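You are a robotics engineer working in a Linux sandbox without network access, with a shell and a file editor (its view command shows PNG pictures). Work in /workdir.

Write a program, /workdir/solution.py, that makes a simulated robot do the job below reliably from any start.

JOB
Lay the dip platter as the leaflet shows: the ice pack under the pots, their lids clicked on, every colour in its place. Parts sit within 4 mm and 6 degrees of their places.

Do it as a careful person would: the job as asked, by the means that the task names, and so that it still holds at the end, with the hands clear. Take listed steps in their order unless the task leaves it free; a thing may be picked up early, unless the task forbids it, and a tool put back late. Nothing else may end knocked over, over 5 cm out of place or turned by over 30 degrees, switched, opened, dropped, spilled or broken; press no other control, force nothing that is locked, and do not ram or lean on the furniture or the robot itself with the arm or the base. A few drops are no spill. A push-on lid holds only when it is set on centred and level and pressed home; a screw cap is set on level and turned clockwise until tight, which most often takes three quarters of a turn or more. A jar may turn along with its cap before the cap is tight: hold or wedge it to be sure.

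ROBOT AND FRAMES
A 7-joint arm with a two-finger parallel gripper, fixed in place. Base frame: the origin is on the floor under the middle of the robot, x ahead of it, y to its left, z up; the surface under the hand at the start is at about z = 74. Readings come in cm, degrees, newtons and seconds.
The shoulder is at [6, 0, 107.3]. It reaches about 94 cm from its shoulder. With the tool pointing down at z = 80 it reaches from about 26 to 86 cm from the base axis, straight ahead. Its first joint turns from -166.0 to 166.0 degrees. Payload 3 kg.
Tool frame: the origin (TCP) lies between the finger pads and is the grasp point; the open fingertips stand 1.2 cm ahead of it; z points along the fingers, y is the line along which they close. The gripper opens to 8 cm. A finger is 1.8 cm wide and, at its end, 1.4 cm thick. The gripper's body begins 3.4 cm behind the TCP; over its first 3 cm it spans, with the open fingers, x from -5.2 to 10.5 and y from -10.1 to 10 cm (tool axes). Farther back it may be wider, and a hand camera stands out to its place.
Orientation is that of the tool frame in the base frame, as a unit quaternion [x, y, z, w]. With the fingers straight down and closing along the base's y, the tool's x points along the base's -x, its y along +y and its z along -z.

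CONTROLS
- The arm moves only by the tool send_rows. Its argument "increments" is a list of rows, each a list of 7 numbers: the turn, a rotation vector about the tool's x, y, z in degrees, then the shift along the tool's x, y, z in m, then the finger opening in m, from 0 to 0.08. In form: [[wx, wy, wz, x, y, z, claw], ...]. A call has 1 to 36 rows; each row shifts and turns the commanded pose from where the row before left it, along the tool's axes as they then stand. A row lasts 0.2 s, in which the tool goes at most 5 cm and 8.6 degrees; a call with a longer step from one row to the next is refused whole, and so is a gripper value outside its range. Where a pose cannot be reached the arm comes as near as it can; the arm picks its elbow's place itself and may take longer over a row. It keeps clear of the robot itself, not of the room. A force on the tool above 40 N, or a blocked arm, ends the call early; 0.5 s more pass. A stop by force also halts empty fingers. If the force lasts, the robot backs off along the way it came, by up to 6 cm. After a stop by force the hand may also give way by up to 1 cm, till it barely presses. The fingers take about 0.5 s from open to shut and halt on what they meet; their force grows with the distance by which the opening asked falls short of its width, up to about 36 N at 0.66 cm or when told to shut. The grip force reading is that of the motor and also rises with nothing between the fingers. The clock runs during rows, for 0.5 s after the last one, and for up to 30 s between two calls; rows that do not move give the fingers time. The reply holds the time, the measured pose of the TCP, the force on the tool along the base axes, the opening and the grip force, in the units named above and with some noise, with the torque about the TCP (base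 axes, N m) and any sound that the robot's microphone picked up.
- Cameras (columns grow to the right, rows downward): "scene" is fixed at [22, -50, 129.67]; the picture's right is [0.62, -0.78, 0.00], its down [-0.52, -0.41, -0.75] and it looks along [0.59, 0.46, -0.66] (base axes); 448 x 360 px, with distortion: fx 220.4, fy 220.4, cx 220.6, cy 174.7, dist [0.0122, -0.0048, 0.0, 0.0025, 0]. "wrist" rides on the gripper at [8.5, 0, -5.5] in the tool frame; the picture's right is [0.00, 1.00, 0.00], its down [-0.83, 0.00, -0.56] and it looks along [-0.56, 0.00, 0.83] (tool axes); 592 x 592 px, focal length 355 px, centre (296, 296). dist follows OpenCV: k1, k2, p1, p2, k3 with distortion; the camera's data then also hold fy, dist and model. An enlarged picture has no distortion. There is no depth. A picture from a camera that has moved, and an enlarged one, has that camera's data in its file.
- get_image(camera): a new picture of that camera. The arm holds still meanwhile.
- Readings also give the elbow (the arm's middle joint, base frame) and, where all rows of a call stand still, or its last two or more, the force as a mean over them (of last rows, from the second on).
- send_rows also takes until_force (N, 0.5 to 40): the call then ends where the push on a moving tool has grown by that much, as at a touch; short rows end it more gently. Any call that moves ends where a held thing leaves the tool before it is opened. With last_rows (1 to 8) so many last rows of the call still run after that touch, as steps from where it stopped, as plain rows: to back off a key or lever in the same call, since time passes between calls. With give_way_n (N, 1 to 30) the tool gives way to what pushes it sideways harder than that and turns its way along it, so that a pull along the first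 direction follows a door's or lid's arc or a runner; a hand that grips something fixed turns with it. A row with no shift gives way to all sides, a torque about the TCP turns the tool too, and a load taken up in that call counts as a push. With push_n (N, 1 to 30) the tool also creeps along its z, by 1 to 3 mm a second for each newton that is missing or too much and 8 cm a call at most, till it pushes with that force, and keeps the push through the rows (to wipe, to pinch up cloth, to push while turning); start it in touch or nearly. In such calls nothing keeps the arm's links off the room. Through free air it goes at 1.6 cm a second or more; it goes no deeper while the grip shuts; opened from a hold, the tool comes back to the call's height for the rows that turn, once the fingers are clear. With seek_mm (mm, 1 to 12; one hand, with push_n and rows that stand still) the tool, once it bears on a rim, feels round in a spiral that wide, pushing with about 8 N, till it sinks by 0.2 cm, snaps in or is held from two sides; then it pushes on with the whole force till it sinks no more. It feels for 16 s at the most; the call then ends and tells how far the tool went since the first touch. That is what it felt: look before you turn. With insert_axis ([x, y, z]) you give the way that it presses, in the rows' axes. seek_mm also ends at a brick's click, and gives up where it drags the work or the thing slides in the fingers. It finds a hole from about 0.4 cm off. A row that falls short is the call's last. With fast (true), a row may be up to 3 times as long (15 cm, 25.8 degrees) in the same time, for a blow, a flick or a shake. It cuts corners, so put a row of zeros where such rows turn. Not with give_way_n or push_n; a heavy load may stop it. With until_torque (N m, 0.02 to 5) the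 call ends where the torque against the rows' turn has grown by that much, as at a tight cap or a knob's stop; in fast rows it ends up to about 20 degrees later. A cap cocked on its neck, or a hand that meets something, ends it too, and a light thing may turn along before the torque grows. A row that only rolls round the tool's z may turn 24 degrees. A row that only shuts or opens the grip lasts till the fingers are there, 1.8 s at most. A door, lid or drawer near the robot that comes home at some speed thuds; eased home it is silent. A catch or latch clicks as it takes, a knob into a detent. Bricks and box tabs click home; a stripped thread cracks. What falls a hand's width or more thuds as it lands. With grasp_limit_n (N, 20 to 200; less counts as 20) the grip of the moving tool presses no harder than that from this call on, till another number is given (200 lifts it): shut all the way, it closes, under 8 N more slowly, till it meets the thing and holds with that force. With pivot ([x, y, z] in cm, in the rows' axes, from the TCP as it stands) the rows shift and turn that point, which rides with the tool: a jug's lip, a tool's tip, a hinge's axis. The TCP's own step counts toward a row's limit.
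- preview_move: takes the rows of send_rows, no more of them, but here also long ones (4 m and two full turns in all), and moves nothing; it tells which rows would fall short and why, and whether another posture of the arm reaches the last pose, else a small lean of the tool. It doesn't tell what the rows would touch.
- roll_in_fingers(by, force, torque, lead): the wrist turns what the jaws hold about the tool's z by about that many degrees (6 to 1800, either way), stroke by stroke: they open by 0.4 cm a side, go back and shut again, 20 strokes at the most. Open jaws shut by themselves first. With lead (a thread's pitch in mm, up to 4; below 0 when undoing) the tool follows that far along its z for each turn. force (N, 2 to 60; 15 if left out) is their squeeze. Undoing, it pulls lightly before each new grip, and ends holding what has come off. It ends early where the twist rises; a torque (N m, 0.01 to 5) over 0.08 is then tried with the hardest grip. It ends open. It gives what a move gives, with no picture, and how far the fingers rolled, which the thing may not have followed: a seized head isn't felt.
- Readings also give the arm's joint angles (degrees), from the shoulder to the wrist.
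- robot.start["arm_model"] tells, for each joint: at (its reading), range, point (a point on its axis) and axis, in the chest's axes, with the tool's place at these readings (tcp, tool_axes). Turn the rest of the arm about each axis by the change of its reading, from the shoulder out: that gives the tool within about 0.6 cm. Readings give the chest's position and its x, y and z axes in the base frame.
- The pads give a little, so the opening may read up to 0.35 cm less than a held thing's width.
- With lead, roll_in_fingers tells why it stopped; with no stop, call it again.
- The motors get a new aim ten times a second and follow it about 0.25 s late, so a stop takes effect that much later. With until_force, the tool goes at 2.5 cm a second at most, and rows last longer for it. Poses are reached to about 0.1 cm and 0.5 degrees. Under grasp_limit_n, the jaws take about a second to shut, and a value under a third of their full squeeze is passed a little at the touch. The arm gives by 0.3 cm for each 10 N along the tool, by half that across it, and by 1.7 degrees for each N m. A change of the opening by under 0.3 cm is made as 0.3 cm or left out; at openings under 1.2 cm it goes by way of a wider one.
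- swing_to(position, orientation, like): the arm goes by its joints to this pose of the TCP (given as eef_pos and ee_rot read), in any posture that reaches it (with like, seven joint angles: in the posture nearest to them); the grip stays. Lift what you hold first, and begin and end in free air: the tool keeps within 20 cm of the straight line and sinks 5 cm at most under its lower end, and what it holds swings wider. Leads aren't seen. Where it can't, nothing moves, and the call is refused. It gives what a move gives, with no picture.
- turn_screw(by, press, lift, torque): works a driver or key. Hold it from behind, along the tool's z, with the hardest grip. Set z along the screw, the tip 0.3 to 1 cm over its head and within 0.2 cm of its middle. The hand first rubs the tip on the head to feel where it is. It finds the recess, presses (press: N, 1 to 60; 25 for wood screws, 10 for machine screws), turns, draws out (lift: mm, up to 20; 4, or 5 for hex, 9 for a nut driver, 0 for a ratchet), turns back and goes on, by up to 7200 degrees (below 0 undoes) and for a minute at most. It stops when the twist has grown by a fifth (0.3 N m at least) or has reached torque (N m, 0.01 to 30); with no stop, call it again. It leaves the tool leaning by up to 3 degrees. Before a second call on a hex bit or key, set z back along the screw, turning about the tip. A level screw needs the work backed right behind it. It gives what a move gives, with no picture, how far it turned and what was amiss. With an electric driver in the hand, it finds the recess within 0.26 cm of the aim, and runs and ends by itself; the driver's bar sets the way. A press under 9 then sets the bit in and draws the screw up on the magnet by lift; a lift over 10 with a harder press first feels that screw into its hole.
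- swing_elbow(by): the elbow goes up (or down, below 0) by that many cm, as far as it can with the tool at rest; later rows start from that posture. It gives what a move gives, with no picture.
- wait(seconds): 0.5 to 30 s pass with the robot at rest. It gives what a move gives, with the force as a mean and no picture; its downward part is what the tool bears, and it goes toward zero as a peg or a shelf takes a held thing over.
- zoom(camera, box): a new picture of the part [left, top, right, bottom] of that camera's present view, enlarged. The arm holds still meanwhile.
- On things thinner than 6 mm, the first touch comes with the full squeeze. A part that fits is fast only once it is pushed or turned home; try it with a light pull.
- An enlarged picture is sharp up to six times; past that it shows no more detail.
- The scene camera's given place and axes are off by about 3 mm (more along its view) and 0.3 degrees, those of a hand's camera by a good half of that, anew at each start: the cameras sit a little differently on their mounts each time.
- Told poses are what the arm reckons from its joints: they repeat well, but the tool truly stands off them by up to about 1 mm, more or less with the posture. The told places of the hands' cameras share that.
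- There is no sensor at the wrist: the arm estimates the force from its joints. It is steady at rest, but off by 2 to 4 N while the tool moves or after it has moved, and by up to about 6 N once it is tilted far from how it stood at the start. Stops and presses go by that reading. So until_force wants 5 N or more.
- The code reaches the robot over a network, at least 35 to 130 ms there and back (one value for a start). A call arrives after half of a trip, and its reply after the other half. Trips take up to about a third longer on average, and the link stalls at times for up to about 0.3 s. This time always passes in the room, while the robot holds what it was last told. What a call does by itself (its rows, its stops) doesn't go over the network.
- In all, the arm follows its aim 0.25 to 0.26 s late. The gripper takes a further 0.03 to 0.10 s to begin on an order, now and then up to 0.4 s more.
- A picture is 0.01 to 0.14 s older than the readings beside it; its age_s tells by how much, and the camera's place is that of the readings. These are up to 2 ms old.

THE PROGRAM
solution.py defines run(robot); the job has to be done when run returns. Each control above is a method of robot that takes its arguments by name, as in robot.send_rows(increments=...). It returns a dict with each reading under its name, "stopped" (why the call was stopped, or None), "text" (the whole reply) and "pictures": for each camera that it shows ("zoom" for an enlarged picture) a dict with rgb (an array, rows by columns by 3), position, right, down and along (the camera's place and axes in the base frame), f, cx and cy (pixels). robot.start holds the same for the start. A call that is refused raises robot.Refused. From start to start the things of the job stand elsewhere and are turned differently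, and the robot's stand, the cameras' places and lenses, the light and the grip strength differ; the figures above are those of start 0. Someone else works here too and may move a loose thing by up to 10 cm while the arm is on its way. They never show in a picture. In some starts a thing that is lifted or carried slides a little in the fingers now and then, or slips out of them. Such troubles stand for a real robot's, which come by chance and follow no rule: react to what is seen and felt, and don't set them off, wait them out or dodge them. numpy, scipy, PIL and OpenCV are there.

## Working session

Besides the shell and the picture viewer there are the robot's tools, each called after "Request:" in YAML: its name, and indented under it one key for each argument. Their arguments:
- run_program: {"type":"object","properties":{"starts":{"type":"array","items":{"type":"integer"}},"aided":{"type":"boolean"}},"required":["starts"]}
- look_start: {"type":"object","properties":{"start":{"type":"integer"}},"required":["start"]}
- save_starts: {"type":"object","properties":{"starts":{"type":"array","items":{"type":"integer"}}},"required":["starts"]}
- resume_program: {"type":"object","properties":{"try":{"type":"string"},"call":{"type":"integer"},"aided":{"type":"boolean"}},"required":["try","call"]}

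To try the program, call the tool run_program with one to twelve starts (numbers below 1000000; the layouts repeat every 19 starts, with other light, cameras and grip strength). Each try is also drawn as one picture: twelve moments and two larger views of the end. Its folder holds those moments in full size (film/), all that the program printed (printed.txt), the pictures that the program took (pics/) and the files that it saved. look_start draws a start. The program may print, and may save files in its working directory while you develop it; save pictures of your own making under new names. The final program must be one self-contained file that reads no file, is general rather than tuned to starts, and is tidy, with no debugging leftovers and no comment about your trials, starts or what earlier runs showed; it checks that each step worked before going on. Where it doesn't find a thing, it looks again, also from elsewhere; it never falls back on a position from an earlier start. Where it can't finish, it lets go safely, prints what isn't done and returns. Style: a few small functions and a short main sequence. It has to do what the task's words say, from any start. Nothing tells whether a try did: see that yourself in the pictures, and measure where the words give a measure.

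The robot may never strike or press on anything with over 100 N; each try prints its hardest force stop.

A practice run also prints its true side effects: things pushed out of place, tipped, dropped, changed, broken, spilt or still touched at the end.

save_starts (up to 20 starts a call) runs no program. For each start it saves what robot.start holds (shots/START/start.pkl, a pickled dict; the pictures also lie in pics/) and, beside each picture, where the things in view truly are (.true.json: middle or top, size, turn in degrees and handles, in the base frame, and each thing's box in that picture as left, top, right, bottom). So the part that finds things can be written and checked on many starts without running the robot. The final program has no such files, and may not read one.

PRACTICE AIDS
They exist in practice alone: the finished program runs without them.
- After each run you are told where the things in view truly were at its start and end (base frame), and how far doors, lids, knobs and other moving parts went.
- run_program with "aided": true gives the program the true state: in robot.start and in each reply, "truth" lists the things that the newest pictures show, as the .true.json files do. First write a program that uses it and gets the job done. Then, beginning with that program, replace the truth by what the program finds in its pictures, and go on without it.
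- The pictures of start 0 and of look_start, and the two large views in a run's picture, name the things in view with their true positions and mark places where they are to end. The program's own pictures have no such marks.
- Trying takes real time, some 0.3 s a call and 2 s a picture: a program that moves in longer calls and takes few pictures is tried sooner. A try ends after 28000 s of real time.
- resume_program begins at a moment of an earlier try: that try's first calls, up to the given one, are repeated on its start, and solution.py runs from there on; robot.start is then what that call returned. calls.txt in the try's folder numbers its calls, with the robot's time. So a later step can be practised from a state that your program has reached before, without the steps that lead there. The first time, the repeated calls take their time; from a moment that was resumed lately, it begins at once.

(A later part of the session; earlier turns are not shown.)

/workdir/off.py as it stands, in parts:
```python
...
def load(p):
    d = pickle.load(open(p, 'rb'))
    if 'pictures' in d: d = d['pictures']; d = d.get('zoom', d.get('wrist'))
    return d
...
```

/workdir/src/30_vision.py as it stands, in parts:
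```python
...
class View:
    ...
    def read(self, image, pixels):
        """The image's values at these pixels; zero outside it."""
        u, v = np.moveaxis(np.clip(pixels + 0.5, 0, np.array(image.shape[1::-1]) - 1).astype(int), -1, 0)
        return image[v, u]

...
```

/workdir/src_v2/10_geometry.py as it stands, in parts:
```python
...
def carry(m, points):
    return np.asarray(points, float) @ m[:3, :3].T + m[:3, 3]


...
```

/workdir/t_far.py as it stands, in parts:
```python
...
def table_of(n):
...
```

```bash
cd /workdir && cat src/50_arm.py src/60_survey.py src/70_plan.py
```

```text
# ---------------------------------------------------------------- the arm

SHOULDER = np.array([6, 0, 107.3])


class Setback(Exception):
    """A step did not work."""


def tool_at(x, y, z, heading, lean_x=0.0, lean_y=0.0):
    return pose((x, y, z), turn((lean_x, lean_y, 0)) @ turn(heading * EZ) @ DOWN)


def wrist_turn(tools):
    """How far the hand is turned from facing away from the robot, and that bearing."""
    bearing = np.degrees(np.arctan2(tools[..., 1, 3], tools[..., 0, 3]))
    heading = np.degrees(np.arctan2(-tools[..., 1, 0] - tools[..., 0, 1], tools[..., 1, 1] - tools[..., 0, 0]))
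    return (heading - bearing + 135) % 360 - 135, bearing


def stance(tool):
    """The arguments of tool_at for this pose; between two of them the wrist stays within its range."""
    heading = sum(wrist_turn(tool))
    return np.r_[tool[:3, 3], heading, between(tool_at(0, 0, 0, heading), tool)[3:5]]


def strain(tools):
    """How awkward each pose is for the arm; infinite where it is out of reach."""
    fingers = tools[:, :3, 2]
    flange = tools[:, :3, 3] - 20.7 * fingers - SHOULDER
    reach = np.hypot(dot(flange, fingers), norm(np.cross(flange, fingers), axis=1) - 8.8)
    lean, (twist, _) = np.degrees(np.arccos(np.clip(-fingers[:, 2], -1, 1))), wrist_turn(tools)
    cost = (lean / 14) ** 2 + (twist / 150) ** 2 + 2 * np.maximum(reach - 68.5, 0)
    return np.where((30 < reach) & (reach < 70.3) & (lean < 58) & (-100 < twist) & (twist < 192), cost, np.inf)


def within_reach(tool):
    """The pose, drawn in towards the robot if it is too far off."""
    while np.isinf(strain(tool[None])[0]) and norm(tool[:2, 3]) > 60:
        tool = shifted(tool, -0.5 * unit(tool[:3, 3] * (1, 1, 0)))
    return tool


def hand_points(opening):
    return np.vstack([fingers_shape(round(opening, 1)).surface, palm_shape().surface])


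class Arm:
    def __init__(self, robot):
        self.robot, self.opening, self.load, self.heard = robot, 8.0, None, ""
        self.note(robot.start)
        self.aim = self.pose
        self.mount = inv(self.pose) @ camera_of(robot.start["pictures"]["wrist"])
        self.camera_fix, self.gain = pose(), 1.0

    def note(self, reply):
        self.pose = pose(reply["eef_pos"], Rotation.from_quat(reply["ee_rot"]).as_matrix())
        self.width, self.force = reply["width"], np.array(reply["wrist_force"])
        self.heard += str(reply.get("heard") or "")

    def follow(self, path, **options):
        """Runs through the poses, one to a row. False if a force stopped it."""
        steps = [(between(a, b).reshape(2, 3) @ a[:3, :3]) for a, b in zip([self.aim, *path], path)]
        rows = [[*swing, *shift / 100, self.opening / 100] for shift, swing in steps]
        for first in range(0, len(rows), 36):
            reply = self.robot.send_rows(increments=np.array(rows[first:first + 36]).tolist(), **options)
            self.note(reply)
            self.aim = self.pose if reply["stopped"] else path[first:first + 36][-1]
            if self.load and (self.width < 0.5 * self.load.width or "left the tool" in str(reply["stopped"])):
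                self.load.part.pose, self.load = self.pose @ self.load.pose, None
                raise Setback("it slipped out of the fingers")
            if reply["stopped"]:
                return False
        return True

    def move(self, goal, step=4.0):
        """Goes straight to goal, easing in and out."""
        a, b = stance(self.aim), stance(goal)
        count = int(1.5 * max(norm(b[:3] - a[:3]) / step, norm(b[3:] - a[3:]) / 7.5)) + 2
        shares = np.linspace(0, 1, count + 1)[1:]
        if not self.follow([tool_at(*(a + (b - a) * share)) for share in shares ** 2 * (3 - 2 * shares)]):
            raise Setback("the hand met something")
        if (gap(self.pose, goal) > (0.8, 4)).any():
            self.aim = self.pose
            raise Setback("the arm fell short")

    def move_exactly(self, goal):
        self.move(goal, 1.5)
        for _ in range(2):
            if (gap(self.pose, goal) > (0.04, 0.3)).any():
                self.follow([nudged(self.aim, between(self.pose, goal))] * 2)

    def lower(self, depth, step=0.25):
        """Goes down by depth or until it touches; tells how much of the way is left."""
        count, floor = int(depth / step) + 1, self.pose[2, 3] - depth
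        self.follow([shifted(self.aim, -depth * (k + 1) / count * EZ) for k in range(count)], until_force=6)
        return self.pose[2, 3] - floor

    def feel_in(self):
        """Feels round for the way down where the held part bears on a rim; tells how far it sank."""
        height = self.pose[2, 3]
        self.follow([self.aim] * 2, push_n=9, seek_mm=4, insert_axis=(-self.aim[2, :3]).tolist())
        self.aim = self.pose
        return height - self.pose[2, 3]

    def lift(self, height):
        self.move(within_reach(shifted(self.aim, height * EZ)), 1.5)

    def grip(self, opening, **options):
        self.opening = opening
        self.follow([self.aim], **options)

    def travel(self, goal, relief):
        """Goes up, across and down to goal, just high enough to clear everything."""
        a, b = stance(self.aim), stance(goal)
        points = hand_points(max(self.width, self.opening))
        if self.load:
            points = np.vstack([points, carry(self.load.pose, self.load.part.shape.surface[::3])])
        way = np.array([tool_at(*at) for at in np.linspace(a, b, 40)])
        height = max((way[:, 2, 3] + relief.rise(way, points)[:, -1]).max() + 1.5, relief.ground + 6.5 - (way[:, 2, :3] @ points.T).min())
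        for at in a, b:
            self.move(within_reach(tool_at(*at[:2], max(height, at[2]), *at[3:])))
        if height > b[2]:
            self.move(goal, 2.0)

    def picture(self):
        self.note(self.robot.wait(seconds=0.5))
        self.aim = self.pose
        return self.robot.get_image(camera="wrist")["pictures"]["wrist"]

    def view_of(self, picture):
        camera = camera_of(picture)
        return View(picture, camera @ self.camera_fix, camera @ inv(self.mount), self.width, self.gain)

    def look(self):
        return self.view_of(self.picture())

    def pose_to_see(self, point, distance, axes):
        """The pose with these axes from which the camera looks at the point."""
        return pose(point - axes @ carry(self.mount, distance * EZ), axes)


# ---------------------------------------------------------------- looking the table over

VANTAGES = [(-1, 30, 32, -12), (0, 0, 30, -12), (2, -30, 34, -12), (-18, -30, 36, -25)]     # x, y, distance, lean


def calibrate(arm, pictures):
    """Corrects the camera's given place by where the fingers show."""
    fixes = []
    for view in map(arm.view_of, pictures):
        seen, _ = fit(Thing("fingers", finger_edges(arm.width), view.hand.pose), [view], [], [0.2] * 3 + [0.1] * 3, view.camera)
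        fixes.append(between(pose(), inv(view.camera) @ view.hand.pose @ inv(seen) @ view.camera))
    arm.camera_fix = arm.camera_fix @ nudged(pose(), np.median(fixes, 0))


def find_boards(arm, table):
    """Finds the grey boards from high up, and takes the white balance from them."""
    boards, pictures = table.boards, []
    arm.lift(114 - arm.pose[2, 3])
    for bearings in (-40, 5, 50), (75, 28, -18, -65):
        for bearing in bearings:
            arm.move(flat(6, yaw=bearing) @ tool_at(44, 0, 116, 0, 0, 8))
            pictures.append(arm.picture())
        calibrate(arm, pictures)
        views = [arm.view_of(picture) for picture in pictures]
        guesses = strewn(flat(z=74), (15, -70), (90, 80), 200000)
        boards.pose, sure = best_pose(boards, guesses[dot(guesses[:, :2, 0], unit(guesses[:, :2, 3])) > 0.6], views, [])
        if sure > 0.45:
            boards.pose = flat(*boards.pose[:3, 3], yaw_of(boards.pose))
            grey = carry(boards.pose, boards.shape.skin[boards.shape.skin[:, 6] == 0, :3])
            samples = [view.read(view.rgb, view.project(grey))[view.read(view.free, view.project(grey))] for view in views]
            arm.gain = BOARD_GREY / np.median(np.vstack(samples), 0)
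            return [arm.view_of(picture) for picture in pictures]
    raise Setback("the boards were not found")


def look_from(arm, table, point, distance, lean, heading=0):
    """A view of a point that is given in the boards' frame."""
    station = table.boards.pose
    tool = arm.pose_to_see(carry(station, point), distance, (station @ tool_at(0, 0, 0, heading) @ pose(axes=turn(-lean * EY)))[:3, :3])
    with suppress(Setback):
        arm.travel(within_reach(tool), table.relief())
    return arm.look()


def survey(arm, table, things, views=()):
    """Finds these things, looking again from other sides for those that do not show."""
    views = list(views)
    for heading in 0, 35, -35:
        arm.grip(8.0)
        views += [look_from(arm, table, (x, y, 2), distance, lean, heading) for x, y, distance, lean in VANTAGES]
        table.boards.pose, _ = fit(table.boards, views[-4:], table.others(table.boards), (0.5, 0.5, 0.3, 0.01, 0.01, 0.6))
        things = [thing for thing in things if not table.search(thing, views[-5:])]
        if not things:
            return
    raise Setback(f"the {things[0].name} was not found")


def best_order(view, leaflet, things, spots, size):
    """The things in the order in which their colours show at these spots of the leaflet's drawing."""
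    def colour_at(points):
        return view.read(view.rgb, view.project(carry(leaflet.pose, DRAWING + DRAWING_SCALE * points))).mean(0)

    paper = colour_at(np.vstack([grid((-8, y, 0), (8, y, 0), (9, 1, 1)) for y in (-17, 17)]))
    patches = np.float32([[colour_at(spot + grid(-size, size, (7, 7, 1))) / paper for spot in spots]])
    hue, saturation, _ = cv2.cvtColor(patches, cv2.COLOR_RGB2HSV)[0].T
    known = np.array([list(COLOURS.values())[int(thing.shape.skin[-1, 6])] for thing in things])
    miss = abs(saturation * np.exp(1j * np.radians(hue)) - (known[:, 2:4].mean(1) * np.exp(1j * np.radians(known[:, 0])))[:, None]) ** 2
    order = min(permutations(range(len(things))), key=lambda order: miss[order, range(len(spots))].sum())
    return [things[k] for k in order]


def read_leaflet(arm, table):
    """Gives every part its place, the coloured ones as the leaflet's view from above has them."""
    leaflet, platter, parts = table.leaflet, table.platter, table.parts
    for heading in 0, 20, -20:
        view = look_from(arm, table, carry(inv(table.boards.pose) @ leaflet.pose, DRAWING), 28, 15, heading)
        if table.confirm(leaflet, [view]) or table.search(leaflet, [view]):
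            break
    else:
        raise Setback("the leaflet could not be read")
    holes, lanes = grid((0, -8.8, 0), (0, 8.8, 0), (1, 3, 1)), grid((-4.6, -10.56, 0.8), (-4.6, 10.56, 0.8), (1, 5, 1))
    parts["pots"] = best_order(view, leaflet, parts["pots"], holes + 5 * EX, np.array([1, 1, 0]))
    parts["bundles"] = best_order(view, leaflet, parts["bundles"], lanes * (1, 1, 0), np.array([2.5, 1, 0]))
    holder, = parts["holder"]
    places = {
        "ice": [(platter, flat(5, 0, 0.8))], "holder": [(platter, flat(5, 0, 4))],
        "pots": [(holder, pose(hole - 1.4 * EZ)) for hole in holes], "lids": [(pot, flat(z=4.45)) for pot in parts["pots"]],
        "spoons": [(holder, flat(0, y, -1.4)) for y in (4.4, -4.4)], "dividers": [(platter, flat(-4.6, y, 0.8, 90)) for y in SLOTS],
        "bundles": [(platter, pose(lane)) for lane in lanes],
    }
    for sort in parts:
        for part, (base, place) in zip(parts[sort], places[sort]):
            part.base, part.place = base, place
            base.fitting.append(part)


# ---------------------------------------------------------------- choosing a grasp

PLAYS = {1.0: 0.0, 0.5: 3.0}                         # how much wider than the part the fingers open, and its drawback
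TIGHTNESS = np.array([np.inf, 12, 6, 2.5, 0.8, 0])   # the drawback of clearing none, one or more of the margins
DETOUR = 14                                          # that of putting a part down for a new grasp


@dataclass
class Load:
    """A part and how it is held, or is to be held."""
    part: Thing
    pose: np.ndarray          # in the tool's frame
    width: float
    opening: float
    twin: np.ndarray          # how it is turned at its goal
    spot: np.ndarray = None   # where it is put down, if not in its place
    aside: bool = False       # whether it is only moved out of the way
    cost: float = 0.0
    view: View = None         # how it looked in the fingers at that pose

    @property
    def grasp(self):
        return self.part.pose @ inv(self.pose)

    @property
    def target(self):
        return (self.part.goal if self.spot is None else self.spot) @ self.twin @ inv(self.pose)

    def lowest(self, relief):
        """The target, raised as far as the fingers need to open there."""
        return shifted(self.target, max(0, relief.rise(self.target[None], hand_points(self.width + 0.6))[0, 1] + 0.05) * EZ)


@lru_cache(None)
def grasps_of(part):
    """The tool's poses, in the part's frame, that hold it without hitting it; their widths and drawbacks."""
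    found = []
    for (core, line, width, drawback), angle, side in product(part.kind.grips, np.arange(0, 360, 7.5), (-1, 1)):
        fingers = turn(angle * line) @ (EX if line[2] else -EZ)
        grasp = pose(core - 0.6 * fingers, np.column_stack([np.cross(side * line, fingers), side * line, fingers]))
        points = carry(grasp, hand_points(width + 0.6)[::2])
        if not part.shape.hides(points, points, 0.12).any():
            found.append((grasp, width, drawback - part.kind.grips[0][3]))
    return [np.array(column) for column in zip(*found)]


def costs_at(tools, relief, openings, slack=0.0):
    """For each pose of the tool, how awkward and how tight it is there; it may stay higher by slack."""
    poses, openings = tools.reshape(-1, 4, 4), np.broadcast_to(openings, tools.shape[:-2]).ravel()
    costs = strain(poses)
    for opening in np.unique(openings):
        chosen = np.flatnonzero(np.isfinite(costs) & (openings == opening))
        for some in np.array_split(chosen, len(chosen) // 200 + 1):
            rise = relief.rise(poses[some], hand_points(opening)) + 0.08
            costs[some] += TIGHTNESS[(rise < slack).sum(1)] + 4 * np.clip(rise[:, 1] - slack + 1, 0, slack)
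    return costs.reshape(tools.shape[:-2])


def spots_for(table, part):
    """Where the part may be put down for a while: the spot, its turns there, how far it may drop, the drawback."""
    station, others, detour = table.boards.pose, table.others(part), DETOUR * (1 + 2 * part.detours)
    seats = [station @ seat for seat in part.kind.seats]
    spots = [(seat, np.array(part.kind.twins), 0, detour) for seat in seats if all(gap(seat, other.pose)[0] > 2 for other in table.others())]
    bare = np.array([station @ pose(place) for place in grid((-31, -36, 0), (-20, 36, 0), (5, 25, 1))])
    room = np.vstack([radius * circle(24) for radius in np.linspace(0, 5 + np.ptp(part.shape.surface, axis=0).max() / 2, 7)])
    crowded, distance = Relief(station, others).rise(bare, room)[:, -1], norm(bare[:, :2, 3], axis=1)
    spot = bare[np.argmin(norm(bare[:, :2, 3] - part.pose[:2, 3], axis=1) + 100 * crowded + 10 * np.maximum(50 - distance, 0))]
    for k, stand in enumerate(part.kind.stands):
        spots.append((spot, np.array(ALL_TURNS) @ stand, is_thin(part, stand), detour + 25 * bool(seats) + 4 * k))
    return spots


def is_thin(part, at):
    """Whether it lies so flat that the fingertips meet the ground before they are well round it."""
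    return np.ptp(carry(at, part.shape.surface)[:, 2]) < 1.2


def plan_for(table, part, tool, aside=False, ignore=None):
    """The best grasp that takes the part to its place, or to a free spot if that is much easier; or None."""
    grasps, widths, drawbacks = grasps_of(part)
    twins, relief, thin = np.array(part.kind.twins), table.relief(part, ignore), is_thin(part, part.pose)
    tools = part.pose @ twins[:, None] @ grasps
    picks = np.array([costs_at(tools, relief, widths + play, thin) + cost for play, cost in PLAYS.items()])
    picks += sum(8 * np.exp(-norm(tools - miss, axis=(2, 3)) ** 2) for miss in part.misses)
    picks = (picks + 0.3 * norm(tools[..., :3, :3] - tool[:3, :3], axis=(2, 3)) + drawbacks).reshape(-1, len(grasps))
    usable = np.flatnonzero(np.isfinite(picks.min(0)))
    best, lowest = None, np.inf
    for spot, turns, slack, cost in [(None, twins, part.kind.drop, 0)] * (not aside) + spots_for(table, part):
        if picks.min() + cost < lowest:
            puts = costs_at((part.goal if spot is None else spot) @ turns[:, None] @ grasps[usable], relief, widths[usable] + 0.6, slack)
            totals = picks.min(0)[usable] + puts.min(0) + cost
            k, grasp = totals.argmin(), usable[totals.argmin()]
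            play, twin = divmod(picks[:, grasp].argmin(), len(twins))
            if totals[k] < lowest:
                lowest, opening = totals[k], widths[grasp] + list(PLAYS)[play]
                at = shifted(tools[twin, grasp], thin * relief.rise(tools[twin, [grasp]], hand_points(opening))[0, 0] * EZ)
                best = Load(part, inv(at) @ part.pose, widths[grasp], opening, turns[puts[:, k].argmin()] @ inv(twins[twin]), spot, aside, lowest)
    return best


def next_load(table, waiting, tool):
    """The plan for an easy one of these parts; if none can be grasped, for a loose one that is in the way."""
    loads = []
    for load in filter(None, (plan_for(table, part, tool) for part in waiting)):
        loads.append(load)
        if load.cost < 10:
            break
    if loads:
        return min(loads, key=lambda load: load.cost)
    loose = [thing for thing in table.others() if thing.base and not thing.laid]
    for part, other in product(waiting, loose):
        if other is not part and gap(part.pose, other.pose)[0] < 16 and plan_for(table, part, tool, ignore=other):
            if load := plan_for(table, other, tool, aside=True):
                return load
    raise Setback("no grasp is free")
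```

```bash
cd /workdir && cat src/80_job.py hooks.py; cat t_plan.py t_far.py dev.py build.sh mk_resume.py
```

```text
# ---------------------------------------------------------------- taking a part

HOVER = 7.0                                   # how far over its work the hand stops to look
SLIDE = np.array([0.35, 0.04, 0.3, 1, 5, 1])  # how a part may shift and turn in the fingers


def hover_over(arm, table, load):
    """Goes over the part until it shows where it is expected; gives the plan for it as it lies."""
    for _ in range(4):
        over = shifted(load.grasp, HOVER * EZ)
        arm.opening = max(load.opening, 4.0)
        arm.travel(within_reach(over), table.relief())
        if not table.confirm(load.part, [arm.look()], 0.5):
            raise Setback("it is not where it was")
        if not (load := plan_for(table, load.part, arm.pose, load.aside)):
            raise Setback("no grasp is free")
        if (gap(over, shifted(load.grasp, HOVER * EZ)) < (2.0, 20)).all():
            return load
    raise Setback("it does not keep still")


def pick_up(arm, table, load):
    part, arm.opening = load.part, load.opening
    part.misses.append(load.grasp)
    arm.move_exactly(shifted(load.grasp, 3.0 * EZ))
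    if arm.lower(3.0, 0.4) > 0.4:
        raise Setback("the fingers met something")
    arm.grip(0.0, grasp_limit_n=part.kind.squeeze)
    if not 0.75 * load.width - 0.1 < arm.width < load.width + 0.35:
        arm.grip(load.opening)
        raise Setback("the fingers did not close on it")
    load.pose = shifted(load.pose, (inv(arm.pose) @ load.grasp)[:3, 3] * (1, 0, 1))
    load.view = arm.look()
    arm.load, arm.heard, part.laid, part.pressed = load, "", False, False
    arm.lift(2.5)


def in_hand(load, view, near, spread):
    """The held part's pose in the tool's frame as the view shows it, and how surely."""
    tool = view.hand.pose
    at, share = fit(Thing(load.part.name, load.part.shape, tool @ near), [view], [], spread, tool)
    return inv(tool) @ at, share


def follow_slide(load, view):
    """Notes it if the part has slid in the fingers: each of the two pictures has to speak clearly for its own pose."""
    views = load.view, view
    old, new = (in_hand(load, view, load.pose, SLIDE)[0] for view in views)
    leads = [in_hand(load, view, new, SLIDE / 100)[1] - in_hand(load, view, old, SLIDE / 100)[1] for view in views]
    if min(-leads[0], leads[1]) > 0.12:
        load.pose, load.view = new @ inv(old) @ load.pose, view
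    load.part.pose = view.hand.pose @ load.pose


# ---------------------------------------------------------------- putting it down

def find_base(table, part, view):
    """Sees where exactly the thing is that the part belongs in or on; False if it should show and does not."""
    base, others = part.base, table.others(part.base)
    if edges_in_view(view, base, [view.hand, *others])[-1] < 0.15:
        return True
    at, share = fit(base, [view], others, (0.2, 0.2, 0.01 if part.kind.clicks else 0.08, 0.01, 0.01, 0.5))
    if share > table.SURE:
        base.move_to(at)
    return share > table.SURE


def hook_on(arm, lid, tool):
    """Brings a lid down tilted, draws its low side against the pot and levels it, so that it cannot catch on the rim."""
    way = unit(np.cross(EZ, tool[:3, 1]))
    low = pose(lid.goal[:3, 3] + 2.4 * way)

    def tilted(angle, by=0):
        return shifted(nudged(low, np.r_[0, 0, 0, angle * np.cross(EZ, way)]) @ inv(low) @ tool, by)

    arm.move_exactly(tilted(10, 0.3 * way + 1.3 * EZ))
    arm.lower(1.1, 0.2)
    arm.follow([shifted(arm.aim, -slide * way) for slide in (0.2, 0.4, 0.55)], until_force=6)
    arm.follow([tilted(angle, (arm.aim - tilted(10))[:3, 3]) for angle in (8, 6, 4, 2, 0)], until_force=6)
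    arm.follow([shifted(tool, (arm.aim - tool)[2, 3] * EZ)], until_force=6)


def go_in(arm, load, relief):
    """Lowers the held part, gently from where it comes near anything; tells whether it got to its target."""
    part, tool = load.part, load.lowest(relief)
    if part.kind.clicks and load.spot is None:
        hook_on(arm, part, tool)
        return arm.lower(max(arm.pose[2, 3] - tool[2, 3], 0) + 0.1, 0.2) < part.kind.short
    early = max(relief.rise((tool @ load.pose)[None], part.shape.surface[::3])[0, 3], 0.8) + 0.7
    seats = np.allclose(tool, load.target)
    arm.move_exactly(shifted(tool, early * EZ))
    if arm.lower(early + 0.1 * seats) < part.kind.short:
        return True
    if seats:
        arm.feel_in()
    follow_slide(load, arm.look())
    return seats and (part.pose - load.target @ load.pose)[2, 3] < part.kind.short - 0.1 and gap(arm.pose, load.target)[1] < 5


def put_down(arm, table, load):
    """Brings the part into its place or onto its spot, and lets go once it is in."""
    relief = table.relief(load.part)
    for _ in range(3):
        tool = load.lowest(relief)
        height = max(relief.rise((tool @ load.pose)[None], load.part.shape.surface[::3])[0, 2], 1) + 4.5
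        arm.travel(within_reach(shifted(tool, height * EZ)), relief)
        view = arm.look()
        follow_slide(load, view)
        if load.spot is None and not find_base(table, load.part, view):
            raise Setback("its place has moved")
        relief = table.relief(load.part)
        if go_in(arm, load, relief):
            return let_go(arm, table, load)
        arm.lift(3)
    raise Setback("it does not go in")


def let_go(arm, table, load):
    arm.load, part = None, load.part
    arm.grip(min(load.width + 0.6, 8.0))
    if load.spot is None:
        part.move_to(part.goal)
    else:
        part.move_to(table.at_rest(part, load.target @ load.pose)[0])
        part.detours += 1
    arm.lift(HOVER)


def misplacement(part):
    """How far the part is from its place, in cm and in degrees."""
    middle = pose(part.shape.surface.mean(0))
    far, angle = gap(part.pose @ middle, part.goal @ middle)
    return far, np.degrees(norm(part.pose[:3, 2] - part.goal[:3, 2])) if len(part.kind.twins) in (1, len(ALL_TURNS)) else angle


def in_place(part):
    """A part that is let drop has room to lie off its place; the others are held there once they are in."""
    far, angle = misplacement(part)
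    room = 0.6 if part.kind.drop else 2 if part.laid else 1
    return far < 0.48 * room and angle < 5 * max(room, 1)


def top_of(part, at):
    """The point on top of the part's middle, if it lay at this pose."""
    points = carry(at, part.shape.surface)
    return np.append(points.mean(0)[:2], points[:, 2].max())


def look_at(arm, table, part, distance, heading):
    return look_from(arm, table, carry(inv(table.boards.pose), top_of(part, part.pose)) * (1, 1, 0) + 2 * EZ, distance, -10, heading)


def check(arm, table, part):
    """Sees how the part lies that is under the hand; a divider shows only its edge from there."""
    views = [arm.look()]
    if part in table.parts["dividers"]:
        views.append(look_at(arm, table, part, 21, 50))
    if not (table.confirm(part, views, 0.25) or table.confirm(part, views, 0.6)):
        raise Setback("it is not where it was put")
    if misplacement(part)[0] < 3:
        find_base(table, part, views[0])


# ---------------------------------------------------------------- pressing it home

def hover_tips(arm, table, part):
    """Brings the nearly shut fingertips over the part; gives the tool's axes."""
    tools = np.array([tool_at(*top_of(part, part.pose) + 1.2 * EZ, yaw_of(part.pose) + heading) for heading in range(0, 360, 15)])
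    tool = tools[np.argmin(costs_at(tools, table.relief(part), 1.0) + 0.3 * norm(tools - arm.pose, axis=(1, 2)))]
    arm.opening = 1.0
    arm.travel(shifted(tool, HOVER * EZ), table.relief())
    return tool[:3, :3]


def touch(arm, point, axes, early=0.8):
    """Sets the fingertips on the point, going gently from so far over it; tells how far over it they touch."""
    arm.move_exactly(pose(point + (1.3 + early) * EZ, axes))
    return arm.lower(early + 0.8, 0.2) - 0.8


def rub(arm, stops):
    """Draws the fingertips through these offsets while they press down lightly, as far as that goes easily."""
    pressing = shifted(arm.aim, -0.13 * EZ)
    arm.follow([pressing] * 2)
    for stop in stops:
        arm.follow([shifted(pressing, shift) for shift in np.linspace((arm.aim - pressing)[:3, 3], stop, 5)[1:]], until_force=8)


def press_on(arm, table, lid):
    """Presses the lid with the fingertips until it clicks."""
    axes, idle, lid.pressed = hover_tips(arm, table, lid), arm.force[2], True
    touch(arm, top_of(lid, lid.pose), axes)
    for _ in range(10):
        if "snap" in arm.heard or arm.force[2] - idle > 29:
            break
        arm.follow([shifted(arm.aim, -0.25 * EZ)])
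    arm.lift(HOVER)
    if "snap" not in arm.heard:
        raise Setback("it did not click on")


def lies_flat(arm, table, pack):
    """Feels whether the ice pack lies on the floor of its bed; if not, rubs it to and fro so that it falls off its ledge."""
    flat_down = touch(arm, top_of(pack, pack.goal), hover_tips(arm, table, pack), 2.5) < 0.33
    if not flat_down:
        rub(arm, 0.6 * np.array([EX, -EX, EY, -EY]) @ pack.goal[:3, :3].T)
    arm.lift(HOVER)
    return flat_down


def draw_home(arm, table, part):
    """Draws a part that lies loose in its compartment to the middle, with the fingertips on top of it."""
    axes = hover_tips(arm, table, part)
    check(arm, table, part)
    if not in_place(part):
        length = np.ptp(part.shape.surface, axis=0)
        arms = np.outer((0, -0.35, 0.35), length * (length == length.max()))
        strokes = (carry(part.goal, arms + part.shape.surface.mean(0)) - carry(part.pose, arms + part.shape.surface.mean(0))) * (1, 1, 0)
        k = np.argmax(norm(strokes, axis=1) - (0, 0.12, 0.12))
        stroke = strokes[k] + part.kind.rolls * part.pose[:3, 1] * (strokes[k] @ part.pose[:3, 1])
        touch(arm, top_of(part, part.pose) + part.pose[:3, :3] @ arms[k] - stroke / 4, axes)
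        rub(arm, [stroke + 0.06 * unit(stroke)])
        arm.lift(HOVER)
        part.pose = nudged(part.pose, between(part.pose, part.goal) / 2)
        check(arm, table, part)


# ---------------------------------------------------------------- the job

def put_aside(arm, table, load):
    """Puts what the hand holds on the handiest free spot."""
    options, relief = [], table.relief(load.part)
    for spot, turns, slack, cost in spots_for(table, load.part):
        costs = cost + costs_at(spot @ turns @ inv(load.pose), relief, load.width + 0.6, slack)
        options.append((costs.min(), spot, turns[costs.argmin()]))
    _, load.spot, load.twin = min(options, key=lambda option: option[0])
    put_down(arm, table, load)


def recover(arm, table, part):
    """Frees the hand and sees where the part, its place and their neighbours are now."""
    if arm.load:
        put_aside(arm, table, arm.load)
    arm.grip(min(arm.width + 0.4, 8.0))
    arm.lift(HOVER)
    arm.opening = 8.0
    views = [look_at(arm, table, part, 26, heading) for heading in (-40, 40)]
    if not (table.search(part, views) or table.confirm(part, views)):
        survey(arm, table, [part])
    gone = table.refresh(views) + table.refresh([look_from(arm, table, (0, 0, 2), 30, -12)])
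    if gone:
        with suppress(Setback):
            survey(arm, table, gone)


def carry_over(arm, table, load):
    load = hover_over(arm, table, load)
    pick_up(arm, table, load)
    put_down(arm, table, load)
    check(arm, table, load.part)


def bring_home(arm, table, part):
    """Does what is left to do for a part that lies in its place, or nearly."""
    if part.kind.clicks:
        press_on(arm, table, part)
    elif part in table.parts["ice"] and not lies_flat(arm, table, part):
        return check(arm, table, part)
    elif not in_place(part):
        draw_home(arm, table, part)
    part.laid = in_place(part)


def lay_all(arm, table, parts):
    """Lays the parts of one step, and sets right what goes wrong on the way."""
    troubled = None
    for _ in range(4 * len(parts) + 10):
        try:
            if part := troubled:
                recover(arm, table, part)
            waiting = [part for part in parts if not (part.laid and (in_place(part) or part in table.parts["ice"]))]
            if not waiting:
                return
            part = min(waiting, key=lambda part: misplacement(part)[0])
            if misplacement(part)[0] < 1.6 if part.kind.drop else in_place(part) and not part.pressed:
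                bring_home(arm, table, part)
            else:
                load = next_load(table, waiting, arm.pose)
                part = load.part
                carry_over(arm, table, load)
            troubled = None
        except Setback as setback:
            print(f"{part.name}: {setback}")
            troubled = part
    raise Setback(f"the {part.name} could not be laid")


def look_over(arm, table):
    """Looks at the platter from two sides; gives the parts that are out of place."""
    arm.grip(8.0)
    middle = carry(inv(table.boards.pose), table.platter.pose[:3, 3] + 3 * EZ)
    gone = table.refresh([look_from(arm, table, middle + (0, y, 0), 24, -20) for y in (6, -6)])
    if gone:
        with suppress(Setback):
            survey(arm, table, gone)
    return [part for part in sum(table.parts.values(), []) if not in_place(part)]


def give_up(arm, table, reason):
    """Sets down what the hand holds, takes the hand clear and tells what is left to do."""
    with suppress(Setback, arm.robot.Refused):
        if arm.load:
            put_aside(arm, table, arm.load)
    with suppress(Setback, arm.robot.Refused):
        if arm.load:
            arm.lower(arm.pose[2, 3] - table.boards.pose[2, 3])
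        arm.load = None
        arm.grip(min(arm.width + 1, 8.0))
        arm.lift(HOVER)
    left = [part.name for part in sum(table.parts.values(), []) if not part.laid]
    print(f"Not finished: {reason}. Not laid: {', '.join(left)}.")


def run(robot):
    arm, table = Arm(robot), Table()
    try:
        views = find_boards(arm, table)
        survey(arm, table, table.things[1:], views[1:2])
        read_leaflet(arm, table)
        for _ in range(3):
            for parts in table.parts.values():
                lay_all(arm, table, parts)
            if not look_over(arm, table):
                return print("The platter is laid.")
        raise Setback("parts keep leaving their places")
    except (Setback, robot.Refused) as reason:
        give_up(arm, table, reason)


# ================= DEV HOOKS =================
import pickle as _pk, time as _tm, traceback as _tb
np.set_printoptions(precision=2, suppress=True, linewidth=200)
_D = dict(n=0, truth=[], arm=None, table=None, t0=_tm.time(), calls=0, clock=0)
_LOG = []
def _log(*a): _LOG.append('%3d c%d t%.0f ' % (_D['n'], _D['calls'], _D['clock']) + ' '.join(str(x) for x in a))
def _tname(t): return {'dip spoon':'spoon','white divider':'divider','clear pot lid':'lid','red pepper bundle':'pepper bundle','white radish bundle':'radish bundle','baby corn bundle':'corn bundle','bamboo platter':'platter'}.get(t['name'], t['name'].replace(' dip', ''))
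_H = {'platter':4.8,'ice pack':1.8,'pot holder':2.8,'lid':1.4,'spoon':11.2,'divider':2.8}
def _err(thing, at=None):
    at = thing.pose if at is None else at
    c = [t for t in _D['truth'] if _tname(t) == thing.name]
    if not c or at is None: return ''
    mid = carry(at, (0, 0, _H.get(thing.name, 5.2 if 'pot' in thing.name else 3.45) / 2)); t = min(c, key=lambda t: norm(mid - t['centre']))
    if norm(mid - t['centre']) > 4: return '(true far %s)' % np.array(t['centre'])
    S = _D['table'].boards.pose
    return 'ERR %s yaw %.1f tilt %.0f/%.0f' % ((mid - t['centre']) @ S[:3, :3], (yaw_of(at) - t['yaw'] - 90 + 90) % 180 - 90, np.degrees(np.arccos(min(1, at[2, 2]))), t['tilt'])
def _st(at): return None if at is None else (inv(_D['table'].boards.pose) @ at)[:3, 3]
class _Robot:
    def __init__(s, r): s.r, s.start, s.Refused = r, r.start, r.Refused
    def __getattr__(s, k):
        def call(**kw):
            rep = getattr(s.r, k)(**kw); _D['calls'] += 1; _D['clock'] = rep.get('clock', _D['clock'])
            _D['text'] = rep.get('text', '')
            if k == 'get_image': _D['truth'] = rep.get('truth', [])
            if rep.get('stopped') or rep.get('heard'): _log('   ', k, str(rep.get('stopped'))[:50], rep.get('heard'), 'F', rep.get('wrist_force'), 'w', rep.get('width'), _st(pose(rep['eef_pos'])) if _D['table'].boards.pose is not None else '')
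            return rep
        return call
def _wrap(owner, name, after=None, before=None):
    f = getattr(owner, name) if owner else globals()[name]
    def g(*a, **k):
        if before: before(*a, **k)
        try: r = f(*a, **k)
        except Setback as e:
            _log('  !!', name, e); raise
        if after: after(r, *a, **k)
        return r
    setattr(owner, name, g) if owner else globals().__setitem__(name, g)
def _pic(r, arm):
    _D['n'] += 1; t = _D['table']
    _pk.dump(dict(pic={k: v for k, v in r.items() if k != 'rgb'}, jpg=cv2.imencode('.png', r['rgb'])[1], fix=arm.camera_fix, mount=arm.mount, gain=arm.gain, width=arm.width, truth=_D['truth'],
                  poses=[x.pose for x in t.things], places=[(x.base and t.things.index(x.base), x.place) for x in t.things], load=arm.load and (t.things.index(arm.load.part), arm.load.pose, None)), open('v%03d.pkl' % _D['n'], 'wb'))
_wrap(Arm, 'picture', _pic)
_wrap(Arm, '__init__', lambda r, a, *k: _D.update(arm=a))
_wrap(Table, '__init__', lambda r, t: _D.update(table=t))
_wrap(None, 'judged', lambda r, *a: _D['js'].append(round(float(r[1]), 2)))
_D['js'] = []
def _js(): j = _D['js'][-8:]; _D['js'] = []; return j
_wrap(Table, 'search', lambda r, t, th, v: _log('search', th.name, r, _js(), _st(th.pose), _err(th)))
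_wrap(Table, 'confirm', lambda r, t, th, *a: _log('confirm', th.name, r, _js(), _st(th.pose), _err(th), 'off %.2f %.1f' % tuple(misplacement(th)) if th.base and misplacement(th)[0] < 3 else ''))
_wrap(None, 'plan_for', lambda r, t, p, *a, **k: _log('plan', p.name, *(['NONE'] if r is None else ['PARK' if r.spot is not None else '', 'pick', stance(r.grasp)[3:].round(), 'put', stance(r.target)[3:].round(), 'open %.1f' % r.opening])))
_wrap(None, 'in_hand', lambda r, *a: _D['js'].append(round(float(r[1]), 2)))
_wrap(None, 'follow_slide', lambda r, l, v: _log('  inhand', _js()[-6:], 'SLID %s' % between(_D['was'], l.pose) if l.view is v else '', 'w', _D['arm'].width, _err(l.part)), lambda l, v: _D.update(was=l.pose))
_wrap(None, 'fit', lambda r, *a: _D.update(q=r[1]))
_wrap(None, 'go_in', lambda r, a, l, *k: _log('  go_in', r, 'dz %.2f' % (a.pose - l.target)[2, 3]))
_wrap(None, 'rub', lambda r, a, s: _log('  rub', np.array(s)[-1], _st(a.pose), a.force))
_wrap(Arm, 'feel_in', lambda r, a: _log('  FEEL sank %.2f' % r, _D['text'][:160].replace('\n', ' ')))
_wrap(None, 'check', lambda r, a, t, p: _log('CHECK', p.name, 'off %.2f %.1f' % tuple(misplacement(p))))
_wrap(None, 'find_base', lambda r, t, p, v: _log('  base', r, 'q %.2f' % _D['q'], 'vis %.2f' % edges_in_view(v, p.base, [v.hand, *t.others(p.base)])[-1], _st(p.base.pose), _err(p.base)))
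_wrap(Arm, 'lower', lambda r, a, *k: _log('  lower', k, 'left %.2f' % r, 'F', a.force))
_wrap(Arm, 'move_exactly', lambda r, a, g: gap(a.pose, g)[0] > 0.06 and _log('  exact', between(g, a.pose)))
for _n in ('press_on', 'lies_flat', 'recover', 'survey', 'draw_home', 'look_over', 'put_aside'): _wrap(None, _n, None, (lambda n: lambda *a, **k: _log(n))(_n))
_run = run
for _n in ('pick_up', 'put_down', 'hover_over'): _wrap(None, _n)
def run(robot):
    try: _run(_Robot(robot))
    except Exception: print(_tb.format_exc()[-900:]); _log(_tb.format_exc())
    finally:
        print('pics', _D['n'], 'calls', _D['calls'], 'real %.0f' % (_tm.time() - _D['t0']))
        open('log.txt', 'w').write('\n'.join(_LOG) + '\n')
exec(open('t_far.py').read())
for n in map(int,sys.argv[1:]):
    tb,S=table_of(n); t0=time.time(); print(n-19)
    for parts in tb.parts.values():
        waiting=list(parts)
        for _ in range(len(parts)+4):
            if not waiting: break
            try: ld=next_load(tb,waiting,tool_at(0,0,0,0))
            except Setback as x: print('   FAIL',waiting[0].name,x); break
            part=ld.part; a=stance(ld.grasp); b=stance(ld.target)
            ca=costs_at(ld.grasp[None],tb.relief(part),ld.opening,is_thin(part,part.pose))[0]; cb=costs_at(ld.target[None],tb.relief(part),ld.width+.6,part.kind.drop if ld.spot is None else 1)[0]
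            if ld.spot is not None or ca+cb>12+4*part.kind.drop or abs(ld.width-part.kind.grips[0][2])>0.1: print('  %-16s'%part.name,(inv(S)@part.pose)[:3,3],'%s w %.1f pick h %.0f l %.0f c %.1f put h %.0f l %.0f c %.1f'%('PARK' if ld.spot is not None else '',ld.width,a[3],norm(a[4:]),ca,b[3],norm(b[4:]),cb))
            part.pose=ld.target@ld.pose
            if ld.spot is not None: part.pose=tb.at_rest(part,part.pose)[0]; part.detours+=1
            else: part.pose=part.goal
            if ld.spot is None: waiting.remove(part); part.base.riders.append(part)
    print('   %.0fs'%(time.time()-t0))
exec(open('t_base.py').read())
def table_of(n):
    f=f'/tmp/tb{n}.pkl'; tb=Table(); L,V,S=views(n)
    if os.path.exists(f):
        for t,p in zip(tb.things,pickle.load(open(f,'rb'))): t.pose=p
    else:
        tb.boards.pose=S; vs=[V[k] for k in ('high1','left','plat','right','front')]
        for t in tb.things[1:]:
            if not tb.search(t,vs): print('MISSING',t.name)
        pickle.dump([t.pose for t in tb.things],open(f,'wb'))
    global look_from
    look_from=lambda *a: V['leaf']
    read_leaflet(None,tb)
    return tb,S
if __name__=='__main__' and len(sys.argv)==1:
  for n in (25,27,29):
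    tb,S=table_of(n); pot=[p for p in tb.parts['pots'] if 'red' in p.name][0]; sp=sorted(tb.parts['spoons'],key=lambda t:(inv(S)@t.pose)[0,3])
    print(n-19,(inv(S)@pot.pose)[:3,3],(inv(S)@pot.pose)[:3,2])
    grasps,widths,_=grasps_of(pot); tools=(pot.pose@np.array(pot.kind.twins)[:,None]@grasps)
    print('  reachable',np.isfinite(strain(tools.reshape(-1,4,4))).sum())
    op=[p for p in tb.parts['pots'] if p is not pot]
    for lab,wo in (('all',[]),('no pots',op),('no far',op+sp[1:]),('no spoons',op+sp)):
        c=costs_at(tools,tb.relief(pot,*wo),widths+0.8); i=np.unravel_index(c.argmin(),c.shape)
        print('  ',lab,np.isfinite(c).sum(),'best %.1f'%c.min(),stance(inv(S)@tools[i])[3:].round(),'rel %.0f'%np.degrees(np.arccos(-grasps[i[1]][2,2])),'strain %.1f'%strain(tools[i][None])[0])
import glob, pickle, json, time, sys, os
for f in sorted(glob.glob('/workdir/src/[0-9]*.py')): exec(compile(open(f).read(), f, 'exec'))
from PIL import Image
from logs import get
np.set_printoptions(precision=2, suppress=True, linewidth=170)
CAM = pose((8.5,0,-5.5), np.array([[0,1,0],[-0.8267,0,-0.5626],[-0.5626,0,0.8267]]).T)
def overlay(view, things, others=(), scale=2):
    im = cv2.resize(np.clip(view.rgb,0,255).astype(np.uint8), None, fx=scale, fy=scale, interpolation=cv2.INTER_CUBIC)
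    for t in things:
        eye = carry(inv(t.pose), view.camera[:3,3]); p, w, ok, _ = t.shape.outline(eye)
        ok &= ~t.shape.hides(eye, p, -0.05); P = carry(t.pose, p[ok])
        P = P[~view.hidden(P, [o for o in list(things)+list(others) if o is not t] + [view.hand]*(t.name!='fingers'))]
        for a in view.project(P):
            if abs(a).max() < 3000: cv2.circle(im, tuple(np.round(((a+.5)*scale-.5)*16).astype(int)), 20, (255,0,255), -1, cv2.LINE_AA, 4)
    return im
def sheet(ims, cols=2, out='view/m.png'):
    h, w = ims[0].shape[:2]; W = np.zeros((h*((len(ims)+cols-1)//cols), w*cols, 3), np.uint8)
    for i, im in enumerate(ims): W[i//cols*h:i//cols*h+h, i%cols*w:i%cols*w+w] = im
    Image.fromarray(W).save(out)
def truth(layout):
    T = []
    for f in ('scene', 'wrist'):
        for t in json.load(open(f'/workdir/shots/{layout}/pics/000_{f}.true.json'))['things']:
            if not any(t['name']==u['name'] and t['centre']==u['centre'] for u in T): T.append(t)
    return T
def start_of(layout): return pickle.load(open(f'/workdir/shots/{layout}/start.pkl','rb'))
def reading(s): return pose(s['eef_pos'], Rotation.from_quat(s['ee_rot']).as_matrix())
def tpose(t): return flat(t['centre'][0], t['centre'][1], t['foot_top_z'][0], t['yaw']+90)
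def load_v(run, n):
    d = pickle.load(open(glob.glob(f'/workdir/runs/{run}*')[0] + '/v%03d.pkl' % n, 'rb')); pic = dict(d['pic'], rgb=cv2.imdecode(d['jpg'], 1))
    cam = camera_of(pic); v = View(pic, cam @ d['fix'], cam @ inv(d['mount']), d['width'], d['gain']); tb = Table()
    for t, p, (b, pl) in zip(tb.things, d['poses'], d['places']):
        t.pose, t.place = p, pl; t.base = None if b is None else tb.things[b]
    return v, tb, d
def crop(v, point, half, size=400, im=None, scale=1):
    c = v.project(np.array(point, float)); im = np.clip(v.rgb, 0, 255).astype(np.uint8) if im is None else im
    k = size / (2 * half); M = np.array([[k / scale, 0, size / 2 - k * c[0]], [0, k / scale, size / 2 - k * c[1]]])
    return cv2.warpAffine(im, M, (size, size), flags=cv2.INTER_CUBIC)
#!/bin/sh
cd /workdir; cat src/[0-9]*.py > solution.py
[ "$1" = dev ] && cat hooks.py >> solution.py
python3 -c "import ast;ast.parse(open('solution.py').read())" && python3 -m pyflakes solution.py 2>/dev/null; wc -l solution.py
"""usage: mk_resume.py RUN PIC exp.py : dev build that takes its state from a picture of an earlier run"""
import sys, pickle, glob, base64, os
run, n, exp = sys.argv[1], int(sys.argv[2]), sys.argv[3]
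d = pickle.load(open(glob.glob(f'/workdir/runs/{run}*')[0] + '/v%03d.pkl' % n, 'rb'))
d = {k: v for k, v in d.items() if k not in ('jpg', 'pic', 'truth')}
os.system('./build.sh dev >/dev/null')
with open('solution.py', 'a') as f:
    f.write('\nimport base64\n_S = _pk.loads(base64.b64decode(%r))\n' % base64.b64encode(pickle.dumps(d)))
    f.write('''
def _state(robot):
    arm = Arm.__new__(Arm); _D['arm'] = arm; table = Table()
    arm.robot, arm.load, arm.heard = robot, None, ''
    arm.note(robot.wait(seconds=0.5)); arm.aim = arm.pose; arm.opening = round(arm.width, 1)
    arm.mount, arm.camera_fix, arm.gain, arm.squeeze = _S['mount'], _S['fix'], _S['gain'], 32
    for t, p, (b, pl) in zip(table.things, _S['poses'], _S['places']):
        t.pose, t.place = p, pl; t.base = None if b is None else table.things[b]
    for sort in ('pots', 'bundles'):
        if table.parts[sort][0].base: table.parts[sort].sort(key=lambda t: t.place[1, 3])
    for t in table.things:
        if t.base: t.base.fitting.append(t); t.laid = bool(in_place(t))
    if _S['load']:
        k, at, seen = _S['load']; part = table.things[k]
        twin = min(part.kind.twins, key=lambda w: gap(part.goal @ w @ inv(at), arm.pose)[1])
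        arm.load = Load(part, at, arm.width, arm.width + 1, twin); arm.opening = 0.0; arm.load.view = arm.look()
    return arm, table
def _run(robot): experiment(*_state(robot))
''')
    f.write(open(exp).read())
```

```bash
cd /workdir && export OMP_NUM_THREADS=1 && sed -i 's/part.base.riders.append(part)/part.laid=True/' t_plan.py && mkdir -p /tmp/old && mv /tmp/tb*.pkl /tmp/old/ ; cat t_base.py; cat > t_all.py <<'E'
exec(open('t_far.py').read())
for n in map(int,sys.argv[1:]):
    t0=time.time(); tb,S=table_of(n); f=f'/tmp/old/tb{n}.pkl'
    out=[]
    if os.path.exists(f):
        old=pickle.load(open(f,'rb'))
        for t in tb.things:
            if t.pose is None: continue
            d=min(norm(carry(t.pose,t.shape.surface.mean(0))-carry(p,u.shape.surface.mean(0))) for u,p in zip(tb.things,old) if u.name==t.name and p is not None)
            if d>0.25: out.append('%s %.2f'%(t.name,d))
    print(n-19,'%.0fs'%(time.time()-t0),[p.name[:3] for p in tb.parts['pots']+tb.parts['bundles']],out,flush=True)
E
(python3 t_all.py 19 20 21 22 23 24 25 26 27 28 > /tmp/a1.txt 2>&1 &) ; timeout 570 python3 t_all.py 29 30 31 32 33 34 35 36 37 > /tmp/a2.txt 2>&1; cat /tmp/a1.txt /tmp/a2.txt
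```

```text
exec(open('dev.py').read())
B=boards_shape(); LF=leaflet_shape()
def mkviews(L):
    c=L['high1']; mount=inv(pose(c['eef'],c['R']))@camera_of(c); fixes=[]
    names=[k for k in L if k not in('S','leafz')]
    for k in names:
        c=L[k]; cam=camera_of(c); tool=cam@inv(mount)
        p,q=fit(Thing('fingers',finger_edges(8),tool),[View(c,cam,tool,8)],[],[0.2]*3+[0.1]*3,cam)
        fixes.append(between(pose(),inv(cam)@tool@inv(p)@cam))
    fix=nudged(pose(),np.median(fixes,0))
    return {k:View(L[k],camera_of(L[k])@fix,camera_of(L[k])@inv(mount),8) for k in names}, np.std(fixes,0)
def views(n):
    L=get(n); V,sd=mkviews(L); S=L['S']
    pts=carry(S,B.skin[B.skin[:,6]==0][:,:3]); med=np.median(np.vstack([v.read(v.rgb,v.project(pts))[v.read(v.free,v.project(pts))] for v in V.values()]),0)
    for v in V.values(): v.rgb*=np.float32((136,141,145)/med)
    return L,V,S
def name_of(t): return {'pot holder':'pot holder','ice pack':'ice pack','dip spoon':'spoon','white divider':'divider','clear pot lid':'lid','red pepper bundle':'pepper bundle','white radish bundle':'radish bundle','baby corn bundle':'corn bundle','bamboo platter':'platter'}.get(t['name'],t['name'].replace(' dip',''))
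MISSING pot holder
0 53s ['red', 'blu', 'gre', 'cor', 'rad', 'pep', 'cuc', 'car'] ['green pot 0.27', 'blue pot 0.27', 'spoon 34.74', 'cucumber bundle 0.33']
MISSING pot holder
1 44s ['red', 'blu', 'gre', 'cor', 'rad', 'pep', 'cuc', 'car'] ['leaflet 0.26', 'red pot 0.27']
MISSING pot holder
2 43s ['red', 'blu', 'gre', 'cor', 'rad', 'pep', 'cuc', 'car'] ['leaflet 0.32', 'red pot 0.27']
MISSING pot holder
3 42s ['red', 'blu', 'gre', 'cor', 'rad', 'pep', 'cuc', 'car'] []
MISSING pot holder
4 53s ['red', 'blu', 'gre', 'cor', 'rad', 'pep', 'cuc', 'car'] ['leaflet 0.31', 'spoon 43.97']
MISSING pot holder
5 48s ['red', 'blu', 'gre', 'cor', 'rad', 'pep', 'cuc', 'car'] ['leaflet 0.32', 'ice pack 0.61', 'green pot 0.28', 'blue pot 0.27', 'red pot 0.29', 'lid 0.32']
MISSING pot holder
6 43s ['red', 'blu', 'gre', 'cor', 'rad', 'pep', 'cuc', 'car'] ['blue pot 0.25', 'corn bundle 0.67']
MISSING pot holder
7 43s ['red', 'blu', 'gre', 'cor', 'rad', 'pep', 'cuc', 'car'] ['leaflet 0.50', 'ice pack 0.97', 'divider 0.61']
MISSING pot holder
8 50s ['red', 'blu', 'gre', 'cor', 'rad', 'pep', 'cuc', 'car'] []
MISSING pot holder
10 57s ['red', 'blu', 'gre', 'cor', 'rad', 'pep', 'cuc', 'car'] ['leaflet 0.37', 'red pot 0.80', 'divider 3.14']
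MISSING pot holder
11 43s ['red', 'blu', 'gre', 'cor', 'rad', 'pep', 'cuc', 'car'] ['leaflet 0.38', 'green pot 0.27']
MISSING pot holder
12 42s ['red', 'blu', 'gre', 'cor', 'rad', 'pep', 'cuc', 'car'] ['leaflet 0.30', 'red pot 0.26']
MISSING pot holder
13 42s ['red', 'blu', 'gre', 'cor', 'rad', 'pep', 'cuc', 'car'] ['leaflet 0.32']
MISSING pot holder
14 42s ['red', 'blu', 'gre', 'cor', 'rad', 'pep', 'cuc', 'car'] ['leaflet 0.28', 'red pot 0.27', 'corn bundle 0.27']
MISSING pot holder
15 44s ['red', 'blu', 'gre', 'cor', 'rad', 'pep', 'cuc', 'car'] ['leaflet 0.29']
MISSING pot holder
16 47s ['red', 'blu', 'gre', 'cor', 'rad', 'pep', 'cuc', 'car'] []
MISSING pot holder
17 58s ['red', 'blu', 'gre', 'cor', 'rad', 'pep', 'cuc', 'car'] ['leaflet 0.31', 'green pot 0.26', 'blue pot 0.28', 'radish bundle 99.15']
MISSING pot holder
18 46s ['red', 'blu', 'gre', 'cor', 'rad', 'pep', 'cuc', 'car'] ['lid 0.29', 'radish bundle 39.36']
```

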